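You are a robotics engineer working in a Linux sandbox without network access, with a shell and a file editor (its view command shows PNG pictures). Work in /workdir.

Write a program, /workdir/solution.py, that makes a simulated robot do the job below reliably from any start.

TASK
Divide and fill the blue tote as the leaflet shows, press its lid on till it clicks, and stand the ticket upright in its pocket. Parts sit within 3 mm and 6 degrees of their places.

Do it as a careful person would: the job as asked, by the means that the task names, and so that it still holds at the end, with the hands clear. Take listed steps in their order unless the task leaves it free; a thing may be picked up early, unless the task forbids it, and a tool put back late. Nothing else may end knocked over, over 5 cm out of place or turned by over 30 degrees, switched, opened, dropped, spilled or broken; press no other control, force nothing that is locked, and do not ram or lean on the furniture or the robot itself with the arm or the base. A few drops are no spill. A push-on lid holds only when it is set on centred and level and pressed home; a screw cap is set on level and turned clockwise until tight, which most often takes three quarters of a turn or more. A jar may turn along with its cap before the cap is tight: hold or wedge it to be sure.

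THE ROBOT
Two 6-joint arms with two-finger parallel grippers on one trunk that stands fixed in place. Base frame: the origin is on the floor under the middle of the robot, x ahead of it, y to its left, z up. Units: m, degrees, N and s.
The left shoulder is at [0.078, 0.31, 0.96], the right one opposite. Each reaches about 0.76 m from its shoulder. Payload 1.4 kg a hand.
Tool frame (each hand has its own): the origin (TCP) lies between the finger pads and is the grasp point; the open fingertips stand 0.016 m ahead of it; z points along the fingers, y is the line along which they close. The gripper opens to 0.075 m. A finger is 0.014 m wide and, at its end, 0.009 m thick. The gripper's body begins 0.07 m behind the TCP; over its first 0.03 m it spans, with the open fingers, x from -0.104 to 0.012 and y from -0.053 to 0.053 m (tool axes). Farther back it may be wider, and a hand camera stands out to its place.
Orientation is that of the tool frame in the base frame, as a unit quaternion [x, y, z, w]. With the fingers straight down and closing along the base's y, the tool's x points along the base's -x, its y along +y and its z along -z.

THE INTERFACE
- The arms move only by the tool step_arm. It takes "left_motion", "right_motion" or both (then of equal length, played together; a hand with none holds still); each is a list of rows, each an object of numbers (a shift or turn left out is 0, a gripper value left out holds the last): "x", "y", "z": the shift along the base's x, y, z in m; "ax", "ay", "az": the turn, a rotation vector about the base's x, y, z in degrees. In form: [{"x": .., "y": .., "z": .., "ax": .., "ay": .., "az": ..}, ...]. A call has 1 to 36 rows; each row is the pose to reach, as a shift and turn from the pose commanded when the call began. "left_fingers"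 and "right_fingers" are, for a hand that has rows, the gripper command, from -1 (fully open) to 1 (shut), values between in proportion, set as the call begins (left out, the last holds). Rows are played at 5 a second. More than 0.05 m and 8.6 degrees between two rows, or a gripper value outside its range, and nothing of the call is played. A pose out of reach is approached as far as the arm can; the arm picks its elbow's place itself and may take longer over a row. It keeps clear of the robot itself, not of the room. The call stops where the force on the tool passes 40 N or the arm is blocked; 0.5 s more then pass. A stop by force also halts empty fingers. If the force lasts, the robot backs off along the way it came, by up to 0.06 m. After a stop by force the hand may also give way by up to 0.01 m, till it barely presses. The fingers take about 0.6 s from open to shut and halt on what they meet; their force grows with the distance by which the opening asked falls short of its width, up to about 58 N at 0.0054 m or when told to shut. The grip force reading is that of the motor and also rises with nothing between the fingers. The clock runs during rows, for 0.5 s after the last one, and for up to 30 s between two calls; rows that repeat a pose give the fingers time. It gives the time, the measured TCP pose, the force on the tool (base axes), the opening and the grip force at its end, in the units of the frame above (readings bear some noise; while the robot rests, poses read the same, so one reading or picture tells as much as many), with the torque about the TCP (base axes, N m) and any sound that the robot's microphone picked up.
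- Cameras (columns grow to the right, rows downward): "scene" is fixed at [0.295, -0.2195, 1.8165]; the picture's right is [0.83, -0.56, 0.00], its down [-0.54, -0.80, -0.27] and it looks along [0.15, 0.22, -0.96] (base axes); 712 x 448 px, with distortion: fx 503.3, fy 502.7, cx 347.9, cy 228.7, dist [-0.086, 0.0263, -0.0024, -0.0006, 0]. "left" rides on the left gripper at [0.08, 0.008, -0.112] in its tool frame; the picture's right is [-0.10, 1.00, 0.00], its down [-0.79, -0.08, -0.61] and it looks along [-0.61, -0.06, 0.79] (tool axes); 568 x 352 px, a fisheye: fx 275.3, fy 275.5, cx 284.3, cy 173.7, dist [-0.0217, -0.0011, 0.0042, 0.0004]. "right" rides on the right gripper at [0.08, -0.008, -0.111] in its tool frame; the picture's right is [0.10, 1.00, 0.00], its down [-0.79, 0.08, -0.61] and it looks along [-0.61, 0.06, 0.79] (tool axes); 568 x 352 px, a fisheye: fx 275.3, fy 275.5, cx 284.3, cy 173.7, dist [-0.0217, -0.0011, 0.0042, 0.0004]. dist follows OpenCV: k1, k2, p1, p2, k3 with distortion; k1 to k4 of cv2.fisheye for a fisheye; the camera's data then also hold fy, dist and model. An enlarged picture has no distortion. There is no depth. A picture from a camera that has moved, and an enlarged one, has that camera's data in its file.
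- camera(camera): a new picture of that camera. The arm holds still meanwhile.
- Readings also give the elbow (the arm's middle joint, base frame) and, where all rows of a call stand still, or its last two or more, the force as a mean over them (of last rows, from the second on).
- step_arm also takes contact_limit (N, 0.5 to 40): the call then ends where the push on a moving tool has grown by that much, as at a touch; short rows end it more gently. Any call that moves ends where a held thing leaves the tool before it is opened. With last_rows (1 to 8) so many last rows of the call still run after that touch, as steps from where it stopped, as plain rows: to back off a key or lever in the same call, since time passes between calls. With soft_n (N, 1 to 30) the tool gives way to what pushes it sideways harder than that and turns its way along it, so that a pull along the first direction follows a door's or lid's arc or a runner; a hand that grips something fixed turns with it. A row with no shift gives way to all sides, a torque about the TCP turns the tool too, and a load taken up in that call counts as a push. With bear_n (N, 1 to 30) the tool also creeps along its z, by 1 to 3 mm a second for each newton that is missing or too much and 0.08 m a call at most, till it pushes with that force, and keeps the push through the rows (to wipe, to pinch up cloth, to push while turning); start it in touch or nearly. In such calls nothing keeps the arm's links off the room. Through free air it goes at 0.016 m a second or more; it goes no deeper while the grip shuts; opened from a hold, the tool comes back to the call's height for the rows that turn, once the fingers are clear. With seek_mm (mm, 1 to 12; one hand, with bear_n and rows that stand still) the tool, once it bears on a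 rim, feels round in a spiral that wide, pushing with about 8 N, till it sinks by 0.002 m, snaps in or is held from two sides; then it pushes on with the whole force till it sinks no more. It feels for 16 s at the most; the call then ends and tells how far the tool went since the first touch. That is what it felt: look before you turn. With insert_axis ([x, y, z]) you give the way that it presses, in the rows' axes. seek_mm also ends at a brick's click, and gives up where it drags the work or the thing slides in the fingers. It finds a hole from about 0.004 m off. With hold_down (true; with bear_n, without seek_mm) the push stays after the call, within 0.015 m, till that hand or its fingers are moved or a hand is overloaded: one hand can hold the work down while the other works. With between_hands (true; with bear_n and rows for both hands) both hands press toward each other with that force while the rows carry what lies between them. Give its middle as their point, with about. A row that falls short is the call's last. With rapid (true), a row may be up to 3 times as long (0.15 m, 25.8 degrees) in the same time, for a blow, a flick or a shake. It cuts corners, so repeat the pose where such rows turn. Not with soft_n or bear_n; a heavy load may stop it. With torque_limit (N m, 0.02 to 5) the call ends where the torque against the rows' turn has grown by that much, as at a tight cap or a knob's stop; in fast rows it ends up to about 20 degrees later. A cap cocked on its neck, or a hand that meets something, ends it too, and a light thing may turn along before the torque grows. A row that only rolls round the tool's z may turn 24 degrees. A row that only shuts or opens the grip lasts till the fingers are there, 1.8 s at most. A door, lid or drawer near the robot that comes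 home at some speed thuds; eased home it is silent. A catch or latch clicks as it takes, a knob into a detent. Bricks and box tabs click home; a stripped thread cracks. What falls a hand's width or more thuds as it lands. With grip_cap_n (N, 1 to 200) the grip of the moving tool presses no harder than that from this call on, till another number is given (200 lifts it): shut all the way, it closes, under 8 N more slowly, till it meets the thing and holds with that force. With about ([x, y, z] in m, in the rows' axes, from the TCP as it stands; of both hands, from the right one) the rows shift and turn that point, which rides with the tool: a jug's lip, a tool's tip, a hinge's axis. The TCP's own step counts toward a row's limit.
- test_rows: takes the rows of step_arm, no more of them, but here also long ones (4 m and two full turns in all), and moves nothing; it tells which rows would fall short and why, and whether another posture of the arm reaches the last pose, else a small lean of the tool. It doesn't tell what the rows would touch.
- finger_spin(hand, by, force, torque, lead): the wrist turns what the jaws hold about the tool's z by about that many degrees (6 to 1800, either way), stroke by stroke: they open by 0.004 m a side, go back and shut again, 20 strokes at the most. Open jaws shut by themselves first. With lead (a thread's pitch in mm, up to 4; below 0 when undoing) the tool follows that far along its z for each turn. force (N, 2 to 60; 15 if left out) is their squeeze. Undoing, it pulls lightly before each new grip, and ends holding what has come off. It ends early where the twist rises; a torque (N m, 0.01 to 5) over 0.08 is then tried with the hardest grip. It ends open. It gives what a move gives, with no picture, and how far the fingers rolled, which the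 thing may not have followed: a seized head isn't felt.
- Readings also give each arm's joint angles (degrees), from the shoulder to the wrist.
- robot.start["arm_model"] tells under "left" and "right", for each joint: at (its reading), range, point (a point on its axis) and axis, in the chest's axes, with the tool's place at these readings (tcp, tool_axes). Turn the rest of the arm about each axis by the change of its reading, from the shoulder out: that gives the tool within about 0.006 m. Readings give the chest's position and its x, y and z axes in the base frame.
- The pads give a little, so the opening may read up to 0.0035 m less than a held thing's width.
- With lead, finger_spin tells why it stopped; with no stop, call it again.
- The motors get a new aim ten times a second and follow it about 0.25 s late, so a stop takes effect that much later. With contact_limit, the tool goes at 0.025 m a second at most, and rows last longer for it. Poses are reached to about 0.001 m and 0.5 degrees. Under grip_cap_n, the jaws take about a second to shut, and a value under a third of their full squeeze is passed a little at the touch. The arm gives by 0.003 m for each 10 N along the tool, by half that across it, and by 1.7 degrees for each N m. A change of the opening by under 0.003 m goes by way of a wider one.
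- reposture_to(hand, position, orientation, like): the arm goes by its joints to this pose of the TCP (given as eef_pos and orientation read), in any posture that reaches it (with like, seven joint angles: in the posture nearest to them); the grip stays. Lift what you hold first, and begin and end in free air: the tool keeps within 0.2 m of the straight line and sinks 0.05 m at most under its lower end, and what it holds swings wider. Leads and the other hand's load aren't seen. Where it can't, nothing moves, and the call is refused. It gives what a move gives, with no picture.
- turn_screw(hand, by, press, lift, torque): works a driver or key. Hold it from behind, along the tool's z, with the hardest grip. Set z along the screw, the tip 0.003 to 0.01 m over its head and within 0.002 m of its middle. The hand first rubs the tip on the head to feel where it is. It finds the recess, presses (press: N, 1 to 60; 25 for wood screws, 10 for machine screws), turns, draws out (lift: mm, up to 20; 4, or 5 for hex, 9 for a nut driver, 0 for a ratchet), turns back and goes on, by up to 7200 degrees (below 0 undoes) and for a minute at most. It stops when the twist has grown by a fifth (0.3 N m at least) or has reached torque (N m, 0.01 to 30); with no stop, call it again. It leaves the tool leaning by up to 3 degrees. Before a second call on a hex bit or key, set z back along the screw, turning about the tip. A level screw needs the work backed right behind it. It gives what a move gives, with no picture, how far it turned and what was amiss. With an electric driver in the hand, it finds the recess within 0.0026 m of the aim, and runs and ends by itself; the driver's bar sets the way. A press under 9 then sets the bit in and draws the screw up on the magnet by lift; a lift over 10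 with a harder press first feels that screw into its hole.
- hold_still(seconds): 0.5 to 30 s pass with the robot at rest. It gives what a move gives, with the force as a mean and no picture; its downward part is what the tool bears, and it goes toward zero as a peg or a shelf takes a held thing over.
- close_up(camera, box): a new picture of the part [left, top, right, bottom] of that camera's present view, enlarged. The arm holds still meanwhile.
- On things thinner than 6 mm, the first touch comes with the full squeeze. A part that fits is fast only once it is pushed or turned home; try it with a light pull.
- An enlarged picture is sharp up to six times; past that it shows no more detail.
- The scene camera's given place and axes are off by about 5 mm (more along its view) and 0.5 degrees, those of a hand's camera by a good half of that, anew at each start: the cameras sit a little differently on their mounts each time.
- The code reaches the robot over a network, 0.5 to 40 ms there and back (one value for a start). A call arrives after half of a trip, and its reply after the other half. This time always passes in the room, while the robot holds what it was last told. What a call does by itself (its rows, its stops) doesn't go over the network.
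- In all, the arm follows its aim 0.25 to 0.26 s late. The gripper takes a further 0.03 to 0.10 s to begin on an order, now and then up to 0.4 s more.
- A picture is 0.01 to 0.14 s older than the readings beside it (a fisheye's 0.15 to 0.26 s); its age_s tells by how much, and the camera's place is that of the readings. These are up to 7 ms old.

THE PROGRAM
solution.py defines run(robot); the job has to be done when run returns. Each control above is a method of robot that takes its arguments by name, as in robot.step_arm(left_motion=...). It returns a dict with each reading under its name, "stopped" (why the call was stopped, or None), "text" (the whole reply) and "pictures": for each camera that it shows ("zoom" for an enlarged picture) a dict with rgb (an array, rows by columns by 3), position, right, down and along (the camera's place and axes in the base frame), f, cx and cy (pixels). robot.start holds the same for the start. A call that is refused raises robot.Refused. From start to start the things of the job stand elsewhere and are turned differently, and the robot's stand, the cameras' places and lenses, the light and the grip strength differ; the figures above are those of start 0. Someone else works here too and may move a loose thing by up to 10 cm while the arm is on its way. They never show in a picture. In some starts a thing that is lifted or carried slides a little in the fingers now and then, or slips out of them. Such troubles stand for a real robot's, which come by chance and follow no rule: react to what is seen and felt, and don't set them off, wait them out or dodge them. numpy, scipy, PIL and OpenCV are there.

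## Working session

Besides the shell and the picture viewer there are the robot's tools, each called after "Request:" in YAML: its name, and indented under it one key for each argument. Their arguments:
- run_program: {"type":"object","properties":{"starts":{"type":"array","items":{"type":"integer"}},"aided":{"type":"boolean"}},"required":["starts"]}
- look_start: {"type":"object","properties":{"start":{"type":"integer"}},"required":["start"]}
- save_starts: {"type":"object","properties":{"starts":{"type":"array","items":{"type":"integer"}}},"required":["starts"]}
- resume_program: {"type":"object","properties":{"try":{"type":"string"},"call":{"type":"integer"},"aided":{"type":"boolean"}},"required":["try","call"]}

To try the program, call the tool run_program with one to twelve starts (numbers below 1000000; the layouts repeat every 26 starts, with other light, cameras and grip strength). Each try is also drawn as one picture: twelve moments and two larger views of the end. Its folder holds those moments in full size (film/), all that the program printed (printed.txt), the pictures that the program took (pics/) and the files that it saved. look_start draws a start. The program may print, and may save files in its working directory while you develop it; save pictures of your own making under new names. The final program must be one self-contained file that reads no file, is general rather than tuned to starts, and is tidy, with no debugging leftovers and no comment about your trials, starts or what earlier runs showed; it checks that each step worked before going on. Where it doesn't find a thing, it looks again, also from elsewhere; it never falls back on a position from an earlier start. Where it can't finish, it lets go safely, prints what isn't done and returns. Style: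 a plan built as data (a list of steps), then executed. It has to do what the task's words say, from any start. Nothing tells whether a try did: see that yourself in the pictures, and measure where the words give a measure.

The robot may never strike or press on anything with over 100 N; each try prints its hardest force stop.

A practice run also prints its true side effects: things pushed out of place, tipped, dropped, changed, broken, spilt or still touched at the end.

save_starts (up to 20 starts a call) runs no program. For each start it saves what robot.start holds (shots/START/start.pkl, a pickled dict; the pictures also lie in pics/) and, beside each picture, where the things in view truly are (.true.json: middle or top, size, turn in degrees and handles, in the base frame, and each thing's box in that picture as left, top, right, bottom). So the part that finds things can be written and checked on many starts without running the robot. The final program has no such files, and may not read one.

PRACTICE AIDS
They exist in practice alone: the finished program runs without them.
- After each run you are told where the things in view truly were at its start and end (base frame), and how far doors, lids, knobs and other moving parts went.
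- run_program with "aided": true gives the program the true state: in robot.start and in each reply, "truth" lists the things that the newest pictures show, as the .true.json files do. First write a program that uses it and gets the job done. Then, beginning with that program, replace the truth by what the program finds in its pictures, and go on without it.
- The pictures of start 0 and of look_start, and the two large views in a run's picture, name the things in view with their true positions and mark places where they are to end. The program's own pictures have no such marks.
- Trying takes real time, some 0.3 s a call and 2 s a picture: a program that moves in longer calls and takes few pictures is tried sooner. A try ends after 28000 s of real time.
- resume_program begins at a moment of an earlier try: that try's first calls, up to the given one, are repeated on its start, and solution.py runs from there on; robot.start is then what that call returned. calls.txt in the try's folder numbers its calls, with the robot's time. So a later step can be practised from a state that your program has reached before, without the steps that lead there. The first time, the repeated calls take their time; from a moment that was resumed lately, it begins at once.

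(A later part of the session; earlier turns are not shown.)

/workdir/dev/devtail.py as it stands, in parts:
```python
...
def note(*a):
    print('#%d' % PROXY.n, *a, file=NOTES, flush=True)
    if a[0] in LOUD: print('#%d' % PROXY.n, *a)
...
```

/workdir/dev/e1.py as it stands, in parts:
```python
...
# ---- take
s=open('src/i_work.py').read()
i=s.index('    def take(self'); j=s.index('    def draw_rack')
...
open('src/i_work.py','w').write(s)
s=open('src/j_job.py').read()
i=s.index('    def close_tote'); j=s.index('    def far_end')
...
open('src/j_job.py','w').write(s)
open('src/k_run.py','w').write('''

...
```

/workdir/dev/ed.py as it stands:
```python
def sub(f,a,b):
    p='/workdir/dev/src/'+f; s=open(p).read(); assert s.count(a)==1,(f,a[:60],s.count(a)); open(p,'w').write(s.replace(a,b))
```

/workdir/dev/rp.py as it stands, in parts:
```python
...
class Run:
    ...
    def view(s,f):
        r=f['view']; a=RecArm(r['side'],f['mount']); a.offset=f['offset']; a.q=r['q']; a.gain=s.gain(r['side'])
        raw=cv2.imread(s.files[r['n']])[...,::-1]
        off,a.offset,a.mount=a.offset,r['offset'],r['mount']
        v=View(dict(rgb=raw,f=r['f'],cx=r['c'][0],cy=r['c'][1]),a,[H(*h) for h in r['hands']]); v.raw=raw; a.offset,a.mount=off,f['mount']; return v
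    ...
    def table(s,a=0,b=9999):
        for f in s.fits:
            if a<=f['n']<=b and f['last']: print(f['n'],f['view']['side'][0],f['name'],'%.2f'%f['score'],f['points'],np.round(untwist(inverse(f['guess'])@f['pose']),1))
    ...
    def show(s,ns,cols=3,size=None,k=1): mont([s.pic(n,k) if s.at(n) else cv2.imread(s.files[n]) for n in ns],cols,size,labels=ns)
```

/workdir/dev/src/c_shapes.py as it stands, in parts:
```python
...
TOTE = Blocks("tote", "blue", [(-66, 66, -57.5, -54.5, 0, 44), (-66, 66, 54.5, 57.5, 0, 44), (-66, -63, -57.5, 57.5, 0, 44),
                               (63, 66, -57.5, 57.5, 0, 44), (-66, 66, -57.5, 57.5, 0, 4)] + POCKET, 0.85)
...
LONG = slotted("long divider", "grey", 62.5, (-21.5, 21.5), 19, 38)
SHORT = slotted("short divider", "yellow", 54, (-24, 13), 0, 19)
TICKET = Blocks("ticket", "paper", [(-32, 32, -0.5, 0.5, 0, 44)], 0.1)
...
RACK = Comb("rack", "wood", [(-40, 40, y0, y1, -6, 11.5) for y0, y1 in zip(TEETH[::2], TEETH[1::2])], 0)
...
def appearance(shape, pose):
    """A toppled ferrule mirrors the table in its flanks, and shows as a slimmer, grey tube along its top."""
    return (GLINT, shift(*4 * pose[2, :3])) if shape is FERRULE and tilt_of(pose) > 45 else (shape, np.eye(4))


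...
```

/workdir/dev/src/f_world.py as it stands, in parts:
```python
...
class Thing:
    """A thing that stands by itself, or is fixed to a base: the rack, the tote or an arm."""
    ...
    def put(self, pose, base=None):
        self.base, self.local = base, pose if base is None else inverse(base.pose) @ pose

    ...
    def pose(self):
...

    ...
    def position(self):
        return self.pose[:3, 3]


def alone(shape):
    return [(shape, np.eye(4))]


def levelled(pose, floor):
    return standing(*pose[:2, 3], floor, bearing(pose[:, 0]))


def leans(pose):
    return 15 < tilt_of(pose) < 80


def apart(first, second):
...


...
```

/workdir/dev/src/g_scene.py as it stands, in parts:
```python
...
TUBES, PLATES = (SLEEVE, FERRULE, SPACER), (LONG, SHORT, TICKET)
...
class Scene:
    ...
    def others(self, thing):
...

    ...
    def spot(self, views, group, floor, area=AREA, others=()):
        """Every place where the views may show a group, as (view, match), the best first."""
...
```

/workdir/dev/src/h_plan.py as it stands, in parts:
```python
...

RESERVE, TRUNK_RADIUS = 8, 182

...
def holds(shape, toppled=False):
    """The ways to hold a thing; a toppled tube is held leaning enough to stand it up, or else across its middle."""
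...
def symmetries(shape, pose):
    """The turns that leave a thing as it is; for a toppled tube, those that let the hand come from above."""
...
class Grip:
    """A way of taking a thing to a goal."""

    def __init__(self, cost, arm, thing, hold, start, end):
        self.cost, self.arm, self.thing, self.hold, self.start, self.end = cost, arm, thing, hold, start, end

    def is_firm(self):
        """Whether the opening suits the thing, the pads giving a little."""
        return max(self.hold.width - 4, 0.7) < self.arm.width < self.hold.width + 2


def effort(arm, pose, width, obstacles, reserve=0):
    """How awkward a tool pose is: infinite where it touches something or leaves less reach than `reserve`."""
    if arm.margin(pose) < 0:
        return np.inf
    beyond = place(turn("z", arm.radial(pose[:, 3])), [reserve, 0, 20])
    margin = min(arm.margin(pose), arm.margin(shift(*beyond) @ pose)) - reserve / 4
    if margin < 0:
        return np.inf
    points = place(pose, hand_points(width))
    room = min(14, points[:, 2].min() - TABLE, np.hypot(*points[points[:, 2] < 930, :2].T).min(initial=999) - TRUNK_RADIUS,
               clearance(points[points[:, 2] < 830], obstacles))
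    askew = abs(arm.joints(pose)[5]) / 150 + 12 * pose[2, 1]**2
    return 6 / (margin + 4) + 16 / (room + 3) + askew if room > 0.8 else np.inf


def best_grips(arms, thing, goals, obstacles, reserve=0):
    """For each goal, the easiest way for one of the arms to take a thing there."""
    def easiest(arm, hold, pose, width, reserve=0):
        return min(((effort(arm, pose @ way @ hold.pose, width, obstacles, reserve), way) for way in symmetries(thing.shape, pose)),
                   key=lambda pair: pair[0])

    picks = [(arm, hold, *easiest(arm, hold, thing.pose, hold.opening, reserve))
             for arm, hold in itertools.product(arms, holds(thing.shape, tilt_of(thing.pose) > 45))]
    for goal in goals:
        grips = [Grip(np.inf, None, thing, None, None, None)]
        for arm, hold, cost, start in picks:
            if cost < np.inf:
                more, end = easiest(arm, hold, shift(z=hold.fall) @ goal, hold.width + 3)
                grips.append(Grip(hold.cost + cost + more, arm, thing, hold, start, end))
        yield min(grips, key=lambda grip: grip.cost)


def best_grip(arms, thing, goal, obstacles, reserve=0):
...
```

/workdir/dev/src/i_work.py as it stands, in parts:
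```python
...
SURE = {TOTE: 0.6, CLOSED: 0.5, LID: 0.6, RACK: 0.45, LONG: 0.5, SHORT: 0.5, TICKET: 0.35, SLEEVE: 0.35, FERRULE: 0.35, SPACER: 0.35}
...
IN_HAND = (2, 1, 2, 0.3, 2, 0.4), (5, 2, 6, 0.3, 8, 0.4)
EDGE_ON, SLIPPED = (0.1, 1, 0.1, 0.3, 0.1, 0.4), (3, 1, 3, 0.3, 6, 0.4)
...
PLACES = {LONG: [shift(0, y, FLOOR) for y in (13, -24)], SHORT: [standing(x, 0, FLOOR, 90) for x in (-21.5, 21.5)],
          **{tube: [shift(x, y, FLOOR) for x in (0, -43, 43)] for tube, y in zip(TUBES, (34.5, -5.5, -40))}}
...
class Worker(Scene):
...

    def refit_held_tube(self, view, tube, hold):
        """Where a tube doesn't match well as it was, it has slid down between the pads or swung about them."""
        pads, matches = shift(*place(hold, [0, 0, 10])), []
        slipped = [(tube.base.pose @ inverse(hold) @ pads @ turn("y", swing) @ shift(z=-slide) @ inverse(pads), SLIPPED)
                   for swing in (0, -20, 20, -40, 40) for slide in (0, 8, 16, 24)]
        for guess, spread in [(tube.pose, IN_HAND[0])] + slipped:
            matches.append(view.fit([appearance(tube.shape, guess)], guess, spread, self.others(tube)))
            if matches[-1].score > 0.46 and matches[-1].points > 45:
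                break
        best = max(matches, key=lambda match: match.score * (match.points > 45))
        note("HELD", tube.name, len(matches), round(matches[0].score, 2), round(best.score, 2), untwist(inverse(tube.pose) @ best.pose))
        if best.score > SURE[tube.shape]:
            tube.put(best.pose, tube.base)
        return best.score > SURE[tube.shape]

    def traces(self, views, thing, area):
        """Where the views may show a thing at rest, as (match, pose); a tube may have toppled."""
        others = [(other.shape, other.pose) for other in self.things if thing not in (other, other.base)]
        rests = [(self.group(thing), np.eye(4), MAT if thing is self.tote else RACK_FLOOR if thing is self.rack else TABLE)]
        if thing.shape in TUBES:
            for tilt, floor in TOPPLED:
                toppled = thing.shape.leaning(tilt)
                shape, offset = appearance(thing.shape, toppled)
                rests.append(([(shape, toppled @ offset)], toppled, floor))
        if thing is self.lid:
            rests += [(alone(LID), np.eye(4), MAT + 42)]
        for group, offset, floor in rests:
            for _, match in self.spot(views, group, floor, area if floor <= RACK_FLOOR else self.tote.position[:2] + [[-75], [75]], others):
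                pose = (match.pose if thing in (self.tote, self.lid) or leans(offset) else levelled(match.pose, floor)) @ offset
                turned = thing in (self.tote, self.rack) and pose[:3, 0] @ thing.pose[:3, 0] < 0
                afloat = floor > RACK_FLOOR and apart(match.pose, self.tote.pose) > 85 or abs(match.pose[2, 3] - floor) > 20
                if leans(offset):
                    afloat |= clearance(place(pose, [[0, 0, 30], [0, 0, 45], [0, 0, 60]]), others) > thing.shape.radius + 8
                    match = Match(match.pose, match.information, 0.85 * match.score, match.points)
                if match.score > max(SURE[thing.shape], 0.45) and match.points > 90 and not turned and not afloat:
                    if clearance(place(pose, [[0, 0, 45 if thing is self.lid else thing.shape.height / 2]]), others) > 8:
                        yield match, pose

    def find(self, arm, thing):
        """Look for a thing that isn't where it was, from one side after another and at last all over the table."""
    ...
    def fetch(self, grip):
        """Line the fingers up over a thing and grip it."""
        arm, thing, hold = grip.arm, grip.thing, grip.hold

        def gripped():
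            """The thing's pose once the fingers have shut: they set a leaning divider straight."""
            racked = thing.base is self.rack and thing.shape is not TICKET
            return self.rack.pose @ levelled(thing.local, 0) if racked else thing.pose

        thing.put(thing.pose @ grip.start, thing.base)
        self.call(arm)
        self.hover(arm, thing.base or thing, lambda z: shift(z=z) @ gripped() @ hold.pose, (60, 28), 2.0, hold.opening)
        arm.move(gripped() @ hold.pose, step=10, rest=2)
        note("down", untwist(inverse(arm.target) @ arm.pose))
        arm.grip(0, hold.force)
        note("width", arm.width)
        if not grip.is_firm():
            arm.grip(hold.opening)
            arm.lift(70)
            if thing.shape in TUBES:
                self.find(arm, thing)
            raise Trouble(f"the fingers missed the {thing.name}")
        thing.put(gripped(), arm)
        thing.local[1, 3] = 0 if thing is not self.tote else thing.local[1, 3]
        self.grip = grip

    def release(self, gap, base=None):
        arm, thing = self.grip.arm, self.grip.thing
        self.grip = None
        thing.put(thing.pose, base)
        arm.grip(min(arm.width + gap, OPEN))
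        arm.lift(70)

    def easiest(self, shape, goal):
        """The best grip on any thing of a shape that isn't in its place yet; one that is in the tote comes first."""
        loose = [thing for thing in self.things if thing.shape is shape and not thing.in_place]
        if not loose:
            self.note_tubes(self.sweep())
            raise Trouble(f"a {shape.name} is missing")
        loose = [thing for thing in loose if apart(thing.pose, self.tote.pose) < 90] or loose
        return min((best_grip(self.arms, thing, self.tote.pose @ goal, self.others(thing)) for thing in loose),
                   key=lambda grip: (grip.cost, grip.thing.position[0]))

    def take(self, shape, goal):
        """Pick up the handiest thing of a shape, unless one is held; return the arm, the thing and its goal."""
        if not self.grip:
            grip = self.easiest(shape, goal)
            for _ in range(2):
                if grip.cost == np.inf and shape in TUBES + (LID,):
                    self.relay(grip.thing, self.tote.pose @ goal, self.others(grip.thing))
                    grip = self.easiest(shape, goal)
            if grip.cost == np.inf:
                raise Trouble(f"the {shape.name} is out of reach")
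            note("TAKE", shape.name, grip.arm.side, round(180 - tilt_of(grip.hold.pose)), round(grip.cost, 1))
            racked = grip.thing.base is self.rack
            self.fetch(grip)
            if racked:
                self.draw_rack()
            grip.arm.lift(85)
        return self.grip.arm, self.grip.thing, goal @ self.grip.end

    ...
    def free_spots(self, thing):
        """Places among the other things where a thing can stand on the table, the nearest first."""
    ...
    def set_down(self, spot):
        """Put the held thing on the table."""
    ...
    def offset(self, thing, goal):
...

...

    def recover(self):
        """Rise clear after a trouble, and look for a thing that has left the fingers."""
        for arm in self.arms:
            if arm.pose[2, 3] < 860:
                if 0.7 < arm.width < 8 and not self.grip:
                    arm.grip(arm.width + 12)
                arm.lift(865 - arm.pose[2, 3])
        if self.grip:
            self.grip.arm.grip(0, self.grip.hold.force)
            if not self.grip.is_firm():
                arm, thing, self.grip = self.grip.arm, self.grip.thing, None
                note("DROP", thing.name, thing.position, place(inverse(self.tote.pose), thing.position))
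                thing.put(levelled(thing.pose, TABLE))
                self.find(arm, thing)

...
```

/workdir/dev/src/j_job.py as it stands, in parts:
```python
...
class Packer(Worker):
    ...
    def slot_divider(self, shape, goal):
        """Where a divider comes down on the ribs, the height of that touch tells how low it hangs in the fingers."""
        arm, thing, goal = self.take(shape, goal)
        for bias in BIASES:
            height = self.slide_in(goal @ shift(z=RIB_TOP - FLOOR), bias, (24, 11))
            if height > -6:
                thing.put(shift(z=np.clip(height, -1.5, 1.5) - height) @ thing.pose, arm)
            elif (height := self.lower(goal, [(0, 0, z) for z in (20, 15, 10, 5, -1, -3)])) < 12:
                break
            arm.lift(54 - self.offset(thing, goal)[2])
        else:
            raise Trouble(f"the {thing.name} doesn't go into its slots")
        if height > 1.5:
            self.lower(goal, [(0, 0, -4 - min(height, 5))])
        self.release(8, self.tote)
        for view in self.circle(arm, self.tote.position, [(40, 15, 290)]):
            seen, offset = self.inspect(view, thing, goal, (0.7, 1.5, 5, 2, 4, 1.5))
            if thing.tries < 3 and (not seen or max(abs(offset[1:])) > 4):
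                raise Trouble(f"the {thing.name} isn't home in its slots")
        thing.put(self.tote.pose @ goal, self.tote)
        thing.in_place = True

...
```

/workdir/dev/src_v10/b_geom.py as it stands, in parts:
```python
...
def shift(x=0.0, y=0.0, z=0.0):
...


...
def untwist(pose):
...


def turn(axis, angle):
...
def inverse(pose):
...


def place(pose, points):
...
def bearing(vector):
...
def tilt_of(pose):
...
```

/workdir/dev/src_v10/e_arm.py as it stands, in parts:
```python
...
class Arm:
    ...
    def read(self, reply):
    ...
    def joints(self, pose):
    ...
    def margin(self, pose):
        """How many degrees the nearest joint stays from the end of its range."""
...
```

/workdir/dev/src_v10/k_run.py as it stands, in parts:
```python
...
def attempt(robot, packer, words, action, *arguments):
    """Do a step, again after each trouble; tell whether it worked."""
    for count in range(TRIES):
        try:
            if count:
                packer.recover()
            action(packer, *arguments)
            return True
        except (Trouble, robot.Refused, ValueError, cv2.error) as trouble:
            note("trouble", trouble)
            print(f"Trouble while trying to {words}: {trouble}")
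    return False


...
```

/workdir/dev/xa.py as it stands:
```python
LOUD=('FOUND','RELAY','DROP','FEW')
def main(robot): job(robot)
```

View /tmp/m.png

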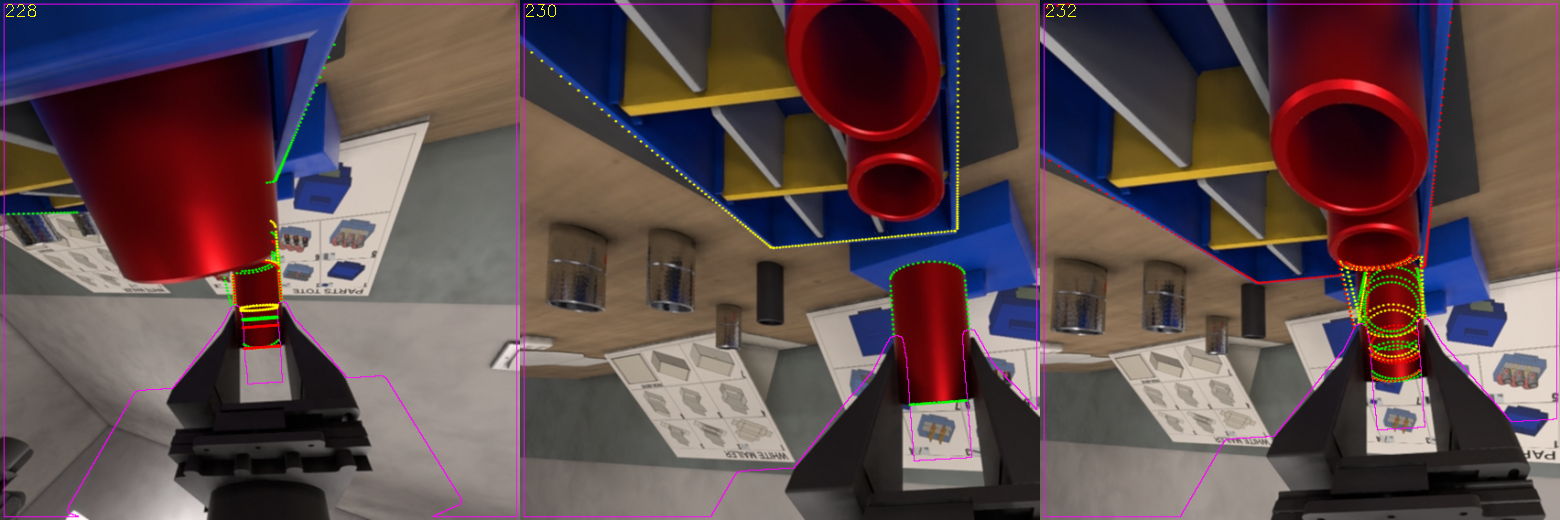

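```bash
cd /workdir/dev; python3 - <<'E'
from ed import sub
s=open('src/i_work.py').read()
a=s.index('    def refit_held_tube'); b=s.index('    def traces')
s=s[:a]+'''    def refit_held_tube(self, view, tube, hold):
        """A tube that is in plain sight and doesn't match well has slid down between the pads or swung about them."""
        def fit(guess, spread):
            return view.fit([appearance(tube.shape, guess)], guess, spread, self.others(tube))

        match, pads = fit(tube.pose, IN_HAND[0]), shift(*place(hold, [0, 0, 10]))
        if match.score < 0.46 and match.points > 45:
            moves = [pads @ turn("y", swing) @ shift(z=-slide) @ inverse(pads) for swing in (0, -15, 15) for slide in (0, 8, 16, 24)]
            slipped = [fit(tube.base.pose @ inverse(hold) @ move, SLIPPED) for move in moves]
            note("SLID", tube.name, round(match.score, 2), [round(m.score, 2) for m in slipped])
            match = max([match] + [other for other in slipped if other.score > 0.44 and other.points > 45], key=lambda m: m.score)
        note("HELD", tube.name, round(match.score, 2), match.points, untwist(inverse(tube.pose) @ match.pose))
        if match.score > SURE[tube.shape] and match.points > 45:
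            tube.put(match.pose, tube.base)
        return match.score > SURE[tube.shape]

'''+s[b:]
open('src/i_work.py','w').write(s)
sub('j_job.py','''(not seen or max(abs(offset[1:])) > 4)''','''(not seen or any(abs(offset[1:]) > (4, 5, 8, 4, 4)))''')
E
cat > t69.py <<'E'
from rp import *
r=Run('042_start206'); r.table(95,200)
f=r.fits[-1]
class A(Arm):
    def __init__(s,off): s.sign=1; s.offset=off; s.side='left'
arm=A(f['offset'])
for s,p in f['O']: print(s.name,show(p))
O=f['O']+[(f['G'][0][0],f['pose'])]
sh=[p for s,p in f['O'] if s is SHORT][0]; tote=[p for s,p in O if s is TOTE][0]; ob=[(s,p) for s,p in O if p is not sh]
for h in holds(SHORT):
    a=sh@h.pose; b=tote@PLACES[SHORT][1]@h.pose
    print(round(bearing(h.pose[:,1])),round(180-tilt_of(h.pose)),'%.1f %.1f | %.1f %.1f'%(effort(arm,a,24,ob),arm.margin(a),effort(arm,b,6,ob),arm.margin(b)),arm.joints(a).round())
E
python3 t69.py | cut -c1-150
```

```text
96 l long divider 0.94 111 [-0.   0.2  0.   0.3 -0.   0.1]
96 l end 0.96 37 [ 0.  0.  0. -0. -0. -0.]
96 l end 0.96 37 [ 0. -0.  0. -0. -0. -0.]
96 l long divider 0.94 111 [-0.   0.  -0.   0.1 -0.   0. ]
96 l tote 0.97 480 [ 0.3 -0.   0.5 -0.1 -0.1  0. ]
98 l long divider 0.94 111 [-0.   0.2 -0.   0.3 -0.   0.1]
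98 l end 0.96 37 [ 0.  0.  0. -0. -0. -0.]
98 l end 0.96 37 [ 0. -0.  0. -0. -0. -0.]
98 l long divider 0.94 111 [-0.   0.  -0.   0.1 -0.   0. ]
98 l tote 0.97 483 [ 0.  -0.3 -0.1  0.   0.  -0.1]
104 l tote 0.90 620 [-0.6  1.5 -0.4  0.2  0.3  0.2]
104 l long divider 0.60 135 [-0.   0.2 -0.4 -0.1  0.2  0.1]
106 l rack 0.55 593 [ 0.7  0.9  4.1 -1.  -0.2  0.1]
106 l short divider 0.91 132 [-1.5 -0.   0.  -5.3  0.  -0. ]
106 l short divider 0.96 169 [-1.4 -0.   0.  -4.8  0.  -0. ]
106 l ticket 0.66 64 [  1.1   0.   -0.  -10.    0.    0. ]
106 l rack 0.82 593 [-0.1  0.   0.1 -0.2  0.6 -0. ]
106 l short divider 0.92 130 [-0.1 -0.  -0.  -0.1  0.  -0. ]
106 l short divider 0.96 169 [ 0. -0.  0. -0.  0.  0.]
106 l ticket 0.57 64 [ 1.   0.  -0.  -2.1  0.  -0. ]
106 l rack 0.82 592 [ 0.   0.   0.  -0.2  0.5 -0. ]
108 l rack 0.82 596 [ 0.6 -0.1 -0.5 -0.1 -0.1 -0.1]
108 l short divider 0.94 175 [-0.1 -0.  -0.  -0.1  0.   0. ]
108 l short divider 0.97 135 [ 0. -0. -0. -0.  0. -0.]
108 l ticket 0.67 64 [-0.9 -0.   0.   2.2  0.   0. ]
108 l rack 0.83 596 [ 0.  -0.   0.  -0.3  0.5  0. ]
108 l short divider 0.94 175 [ 0.  -0.  -0.  -0.1  0.   0. ]
108 l short divider 0.97 135 [ 0. -0. -0. -0.  0. -0.]
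108 l ticket 0.67 64 [-0. -0. -0. -0.  0.  0.]
108 l rack 0.83 596 [ 0.  -0.   0.  -0.3  0.5  0. ]
114 l short divider 0.70 97 [ 0.   0.2 -0.   0.2  0.   0.4]
114 l end 0.89 37 [ 1.7  0.  -0.   0.   0.9 -0. ]
114 l end 0.89 37 [ 1.7  0.  -0.  -0.   0.9 -0. ]
114 l short divider 0.82 99 [ 0.  -0.   0.  -0.1  0.  -0.2]
114 l tote 0.99 450 [-0.5 -1.2 -0.1 -0.3  0.1 -0. ]
116 l short divider 0.84 99 [ 0.   0.1 -0.  -0.   0.   0.2]
116 l end 0.87 37 [ 0.  0. -0. -0. -0. -0.]
116 l end 0.87 37 [ 0. -0. -0.  0. -0.  0.]
116 l short divider 0.84 99 [ 0. -0. -0. -0.  0.  0.]
116 l tote 0.98 447 [-0.7 -0.5 -0.2 -0.   0.1 -0.1]
118 l short divider 0.85 99 [ 0.   0.  -0.   0.   0.   0.1]
118 l end 0.88 37 [-0.  0.  0.  0.  0.  0.]
118 l end 0.87 37 [-0.  0.  0.  0.  0.  0.]
118 l short divider 0.85 99 [ 0. -0. -0.  0.  0.  0.]
118 l tote 0.97 446 [ 0.7  0.5  0.5  0.  -0.1  0.1]
120 l short divider 0.84 99 [ 0.   0.  -0.   0.   0.   0.1]
120 l end 0.90 37 [-0.  0. -0.  0. -0.  0.]
120 l end 0.90 37 [-0.  0. -0.  0. -0.  0.]
120 l short divider 0.83 99 [ 0. -0. -0.  0.  0.  0.]
120 l tote 0.98 439 [-0.4 -0.3 -0.2 -0.   0.1 -0. ]
122 l short divider 0.86 99 [ 0.   0.  -0.   0.   0.   0.1]
122 l end 0.88 37 [-0. -0.  0.  0. -0.  0.]
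122 l end 0.88 37 [-0.  0. -0.  0. -0.  0.]
122 l short divider 0.86 99 [ 0. -0. -0.  0.  0.  0.]
122 l tote 0.98 446 [-0.   0.3 -0.1 -0.   0.   0. ]
130 l tote 0.91 618 [ 1.2  0.8  0.4  0.3 -0.2  0. ]
130 l short divider 0.85 135 [-0.1 -0.6 -0.8  0.6  0.3 -0.3]
tote [405.31 201.39 742.9   -0.01   0.05 -15.37]
lid [574.32 196.97 739.96   0.04  -0.04  93.09]
rack [482.85 410.69 745.74  -0.27   0.48 -88.7 ]
short divider [558.87 414.08 745.4   -5.07   0.48 -88.7 ]
long divider [408.76 213.92 746.9   -0.01   0.05 -15.37]
long divider [398.96 178.24 746.91  -0.01   0.05 -15.37]
ticket [406.87 408.71 746.1   -2.56   0.48 -88.7 ]
red sleeve [391.49  43.72 740.     0.     0.     0.  ]
red sleeve [537.32  58.34 740.     0.     0.     0.  ]
red sleeve [576.59 -59.34 740.     0.     0.     0.  ]
black tube [322.61  36.88 740.     0.     0.     0.  ]
black tube [417.38 -26.92 740.     0.     0.     0.  ]
chrome ferrule [ 472.89 -206.26  740.      0.      0.      0.  ]
black tube [ 460.62 -127.34  740.      0.      0.      0.  ]
chrome ferrule [469.57  38.73 740.     0.     0.     0.  ]
chrome ferrule [ 338.  -152.4  740.     0.     0.     0. ]
90 20 2.9 3.8 | inf 34.5 [ -3.  74.  38.  76. 108. -90.]
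90 10 inf -0.7 | inf 30.0 [ -6.  74.  33.  80.  99. -93.]
90 0 inf -11.9 | 3.2 25.5 [-10.  79.  22.  88.  89. -96.]
90 10 inf -20.2 | 3.1 21.0 [-13.  82.  14.  94.  79. -99.]
90 20 inf -20.2 | 3.6 16.1 [ -16.   83.   14.   97.   70. -103.]
90 30 inf -20.2 | 3.8 10.5 [ -19.   84.   14.  100.   61. -107.]
90 40 inf -20.2 | inf 4.0 [ -22.   85.   14.  105.   53. -113.]
-90 20 inf -20.2 | inf 38.9 [-23.  86.  14.  96.  71.  70.]
-90 10 inf -20.2 | inf 36.1 [-20.  84.  14.  93.  80.  73.]
-90 0 inf -20.2 | 3.1 31.7 [-17.  83.  14.  92.  90.  76.]
-90 10 inf -20.2 | 3.0 27.2 [-14.  82.  14.  90.  99.  79.]
-90 20 inf -8.8 | 3.5 22.5 [-11.  77.  25.  83. 109.  82.]
-90 30 inf -0.2 | 3.6 17.1 [ -8.  73.  34.  78. 119.  85.]
-90 40 3.3 3.4 | inf 10.7 [ -5.  73.  37.  76. 128.  88.]
```

```bash
cd /workdir/dev; python3 - <<'E'
from ed import sub
sub('f_world.py','''        return self.pose[:3, 3]

''','''        return self.pose[:3, 3]

    @property
    def gripped(self):
        """Its pose once the fingers have shut on it: they set a divider that leans in the rack straight."""
        racked = self.shape in (LONG, SHORT) and isinstance(self.base, Thing) and self.base.shape is RACK
        return self.base.pose @ levelled(self.local, 0) if racked else self.pose

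''')
sub('i_work.py','''

        def gripped():
            """The thing's pose once the fingers have shut: they set a leaning divider straight."""
            racked = thing.base is self.rack and thing.shape is not TICKET
            return self.rack.pose @ levelled(thing.local, 0) if racked else thing.pose

''','''
''')
s=open('src/i_work.py').read().replace('gripped()','thing.gripped'); open('src/i_work.py','w').write(s)
sub('h_plan.py','''*easiest(arm, hold, thing.pose, hold.opening, reserve)''','''*easiest(arm, hold, thing.gripped, hold.opening, reserve)''')
sub('h_plan.py','''    if arm.margin(pose) < 0:
        return np.inf
    beyond''','''    if arm.margin(pose) < reserve / 4:
        return np.inf
    beyond''')
sub('h_plan.py','''RESERVE, TRUNK_RADIUS = 8, 182''','''RESERVE, STRETCH, TRUNK_RADIUS = 8, -12, 182''')
sub('i_work.py','''    def easiest(self, shape, goal):''','''    def easiest(self, shape, goal, reserve=0):''')
sub('i_work.py','''self.tote.pose @ goal, self.others(thing)) for thing in loose),''','''self.tote.pose @ goal, self.others(thing), reserve) for thing in loose),''')
sub('i_work.py','''                    grip = self.easiest(shape, goal)
            if grip.cost == np.inf:
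''','''                    grip = self.easiest(shape, goal)
            if grip.cost == np.inf:
                grip = self.easiest(shape, goal, STRETCH)
            if grip.cost == np.inf:
''')
E
cat >> t69.py <<'E'
rk=Thing(RACK,[p for s,p in O if s is RACK][0]); t=Thing(SHORT,sh,rk)
for res in (0,STRETCH): g=best_grip([arm],t,tote@PLACES[SHORT][1],ob,res); print(g.cost)
E
python3 t69.py | tail -2; sh build.sh xa.py; python3 lint.py | grep -v "unused local"
```

```text
5.0244187013945965
4.854137767555367
1743 solution.py
unused globals ['save', 'restore']
```

```bash
cd /workdir/dev; python3 - <<'E'
from ed import sub
sub('i_work.py','''    def recover(self):
        """Rise clear after a trouble, and look for a thing that has left the fingers."""
''','''    def recover(self, afresh):
        """Rise clear after a trouble and look for a thing that has left the fingers; `afresh` puts a held one down."""
''')
sub('i_work.py','''                self.find(arm, thing)

    def withdraw(self):
        """Set down whatever is still held, and take both hands away."""
        if self.grip:
            arm, thing = self.grip.arm, self.grip.thing
            spots = (spot @ way for spot in self.free_spots(thing) for way in symmetries(thing.shape, spot))
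            self.set_down(next((spot for spot in spots if arm.margin(shift(z=40) @ spot @ inverse(thing.local)) > 0),
                               self.tote.pose @ shift(z=44)))
''','''                self.find(arm, thing)
            elif afresh and self.grip.thing.shape not in PLATES:
                self.put_aside()

    def put_aside(self):
        """Set the held thing down on the nearest free spot, or else on the tote."""
        arm, thing = self.grip.arm, self.grip.thing
        spots = (spot @ way for spot in self.free_spots(thing) for way in symmetries(thing.shape, spot))
        spots = (spot for spot in spots if effort(arm, spot @ inverse(thing.local), self.grip.hold.opening, self.others(thing)) < 6)
        self.set_down(next(spots, self.tote.pose @ shift(z=44)))

    def withdraw(self):
        """Set down whatever is still held, and take both hands away."""
        if self.grip:
            self.put_aside()
''')
sub('k_run.py','''packer.recover()''','''packer.recover(afresh=count == 3)''')
E
grep -n "def withdraw" -A8 src/i_work.py; grep -n "def free_spots" -A14 src/i_work.py
```

```text
336:    def withdraw(self):
337-        """Set down whatever is still held, and take both hands away."""
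338-        if self.grip:
339-            self.put_aside()
340-        for arm in self.arms:
341-            self.park(arm)
223:    def free_spots(self, thing):
224-        """Places among the other things where a thing can stand on the table, the nearest first."""
225-        about = np.array([other.position for other in self.things if other.base is None] + [self.berth[:3, 3] + [90, -250, 0]])
226-        yaws = np.add((0, -25, 25, -45, 45) if thing is self.lid else (0,), bearing(thing.pose[:, 0]))
227-        spots = [standing(x, y, TABLE, yaw) for x in np.arange(self.berth[0, 3], about[:, 0].max(), 20)
228-                 for y in np.arange(about[:, 1].min(), about[:, 1].max(), 20) for yaw in yaws]
229-        rim, others = thing.shape.top_edge()[0] * [1, 1, 0.2], self.others(thing)
230-        far = max(place(thing.pose, rim)[:, 0].max(), about[:, 0].max() + 20)
231-        for spot in sorted(spots, key=lambda spot: apart(spot, thing.pose))[:400 * len(yaws)]:
232-            points = place(spot, rim)
233-            if points[:, 0].max() <= far and clearance(points, others) > 22 and (thing is self.lid or apart(spot, self.berth) > 160):
234-                yield spot
235-
236-    def best_stop(self, thing, stops, later, most):
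237-        """Of (stop, goal) pairs, the first from which a thing easily goes on, or the best of `most`, as (cost, grip, stop)."""
```

```bash
cd /workdir/dev; python3 - <<'E'
from ed import sub
s=open('src/i_work.py').read()
a=s.index('    def put_aside'); b=s.index('    def withdraw')
s=s[:a]+'''    def put_aside(self):
        """Set the held thing down where it came from or, if that was in the tote or aslant, on the nearest free spot."""
        arm, thing, home = self.grip.arm, self.grip.thing, self.grip.home
        if thing is not self.tote and (leans(home) or apart(home, self.tote.pose) < 90):
            spots = (spot @ way for spot in self.free_spots(thing) for way in symmetries(thing.shape, spot))
            home = next((spot for spot in spots if arm.margin(shift(z=40) @ spot @ inverse(thing.local)) > 5), home)
        self.set_down(home)

'''+s[b:]
open('src/i_work.py','w').write(s)
sub('i_work.py','''            elif afresh and self.grip.thing.shape not in PLATES:''','''            elif self.grip.passing or afresh and self.grip.thing.shape not in PLATES:''')
sub('i_work.py','''        thing.put(thing.gripped, arm)
''','''        grip.home = thing.gripped
        thing.put(grip.home, arm)
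''')
sub('i_work.py','''            self.fetch(grip)
            if racked:''','''            self.fetch(grip)
            grip.passing = False
            if racked:''')
sub('h_plan.py','''    """A way of taking a thing to a goal."""
''','''    """A way of taking a thing from its home to a goal; a passing grip only moves it to a better place."""
    home, passing = None, True
''')
E
sh build.sh xa.py; python3 lint.py | grep -v "unused local"; rm -rf ../runs/03[789]*/pics
```

```text
1753 solution.py
unused globals ['save', 'restore']
```

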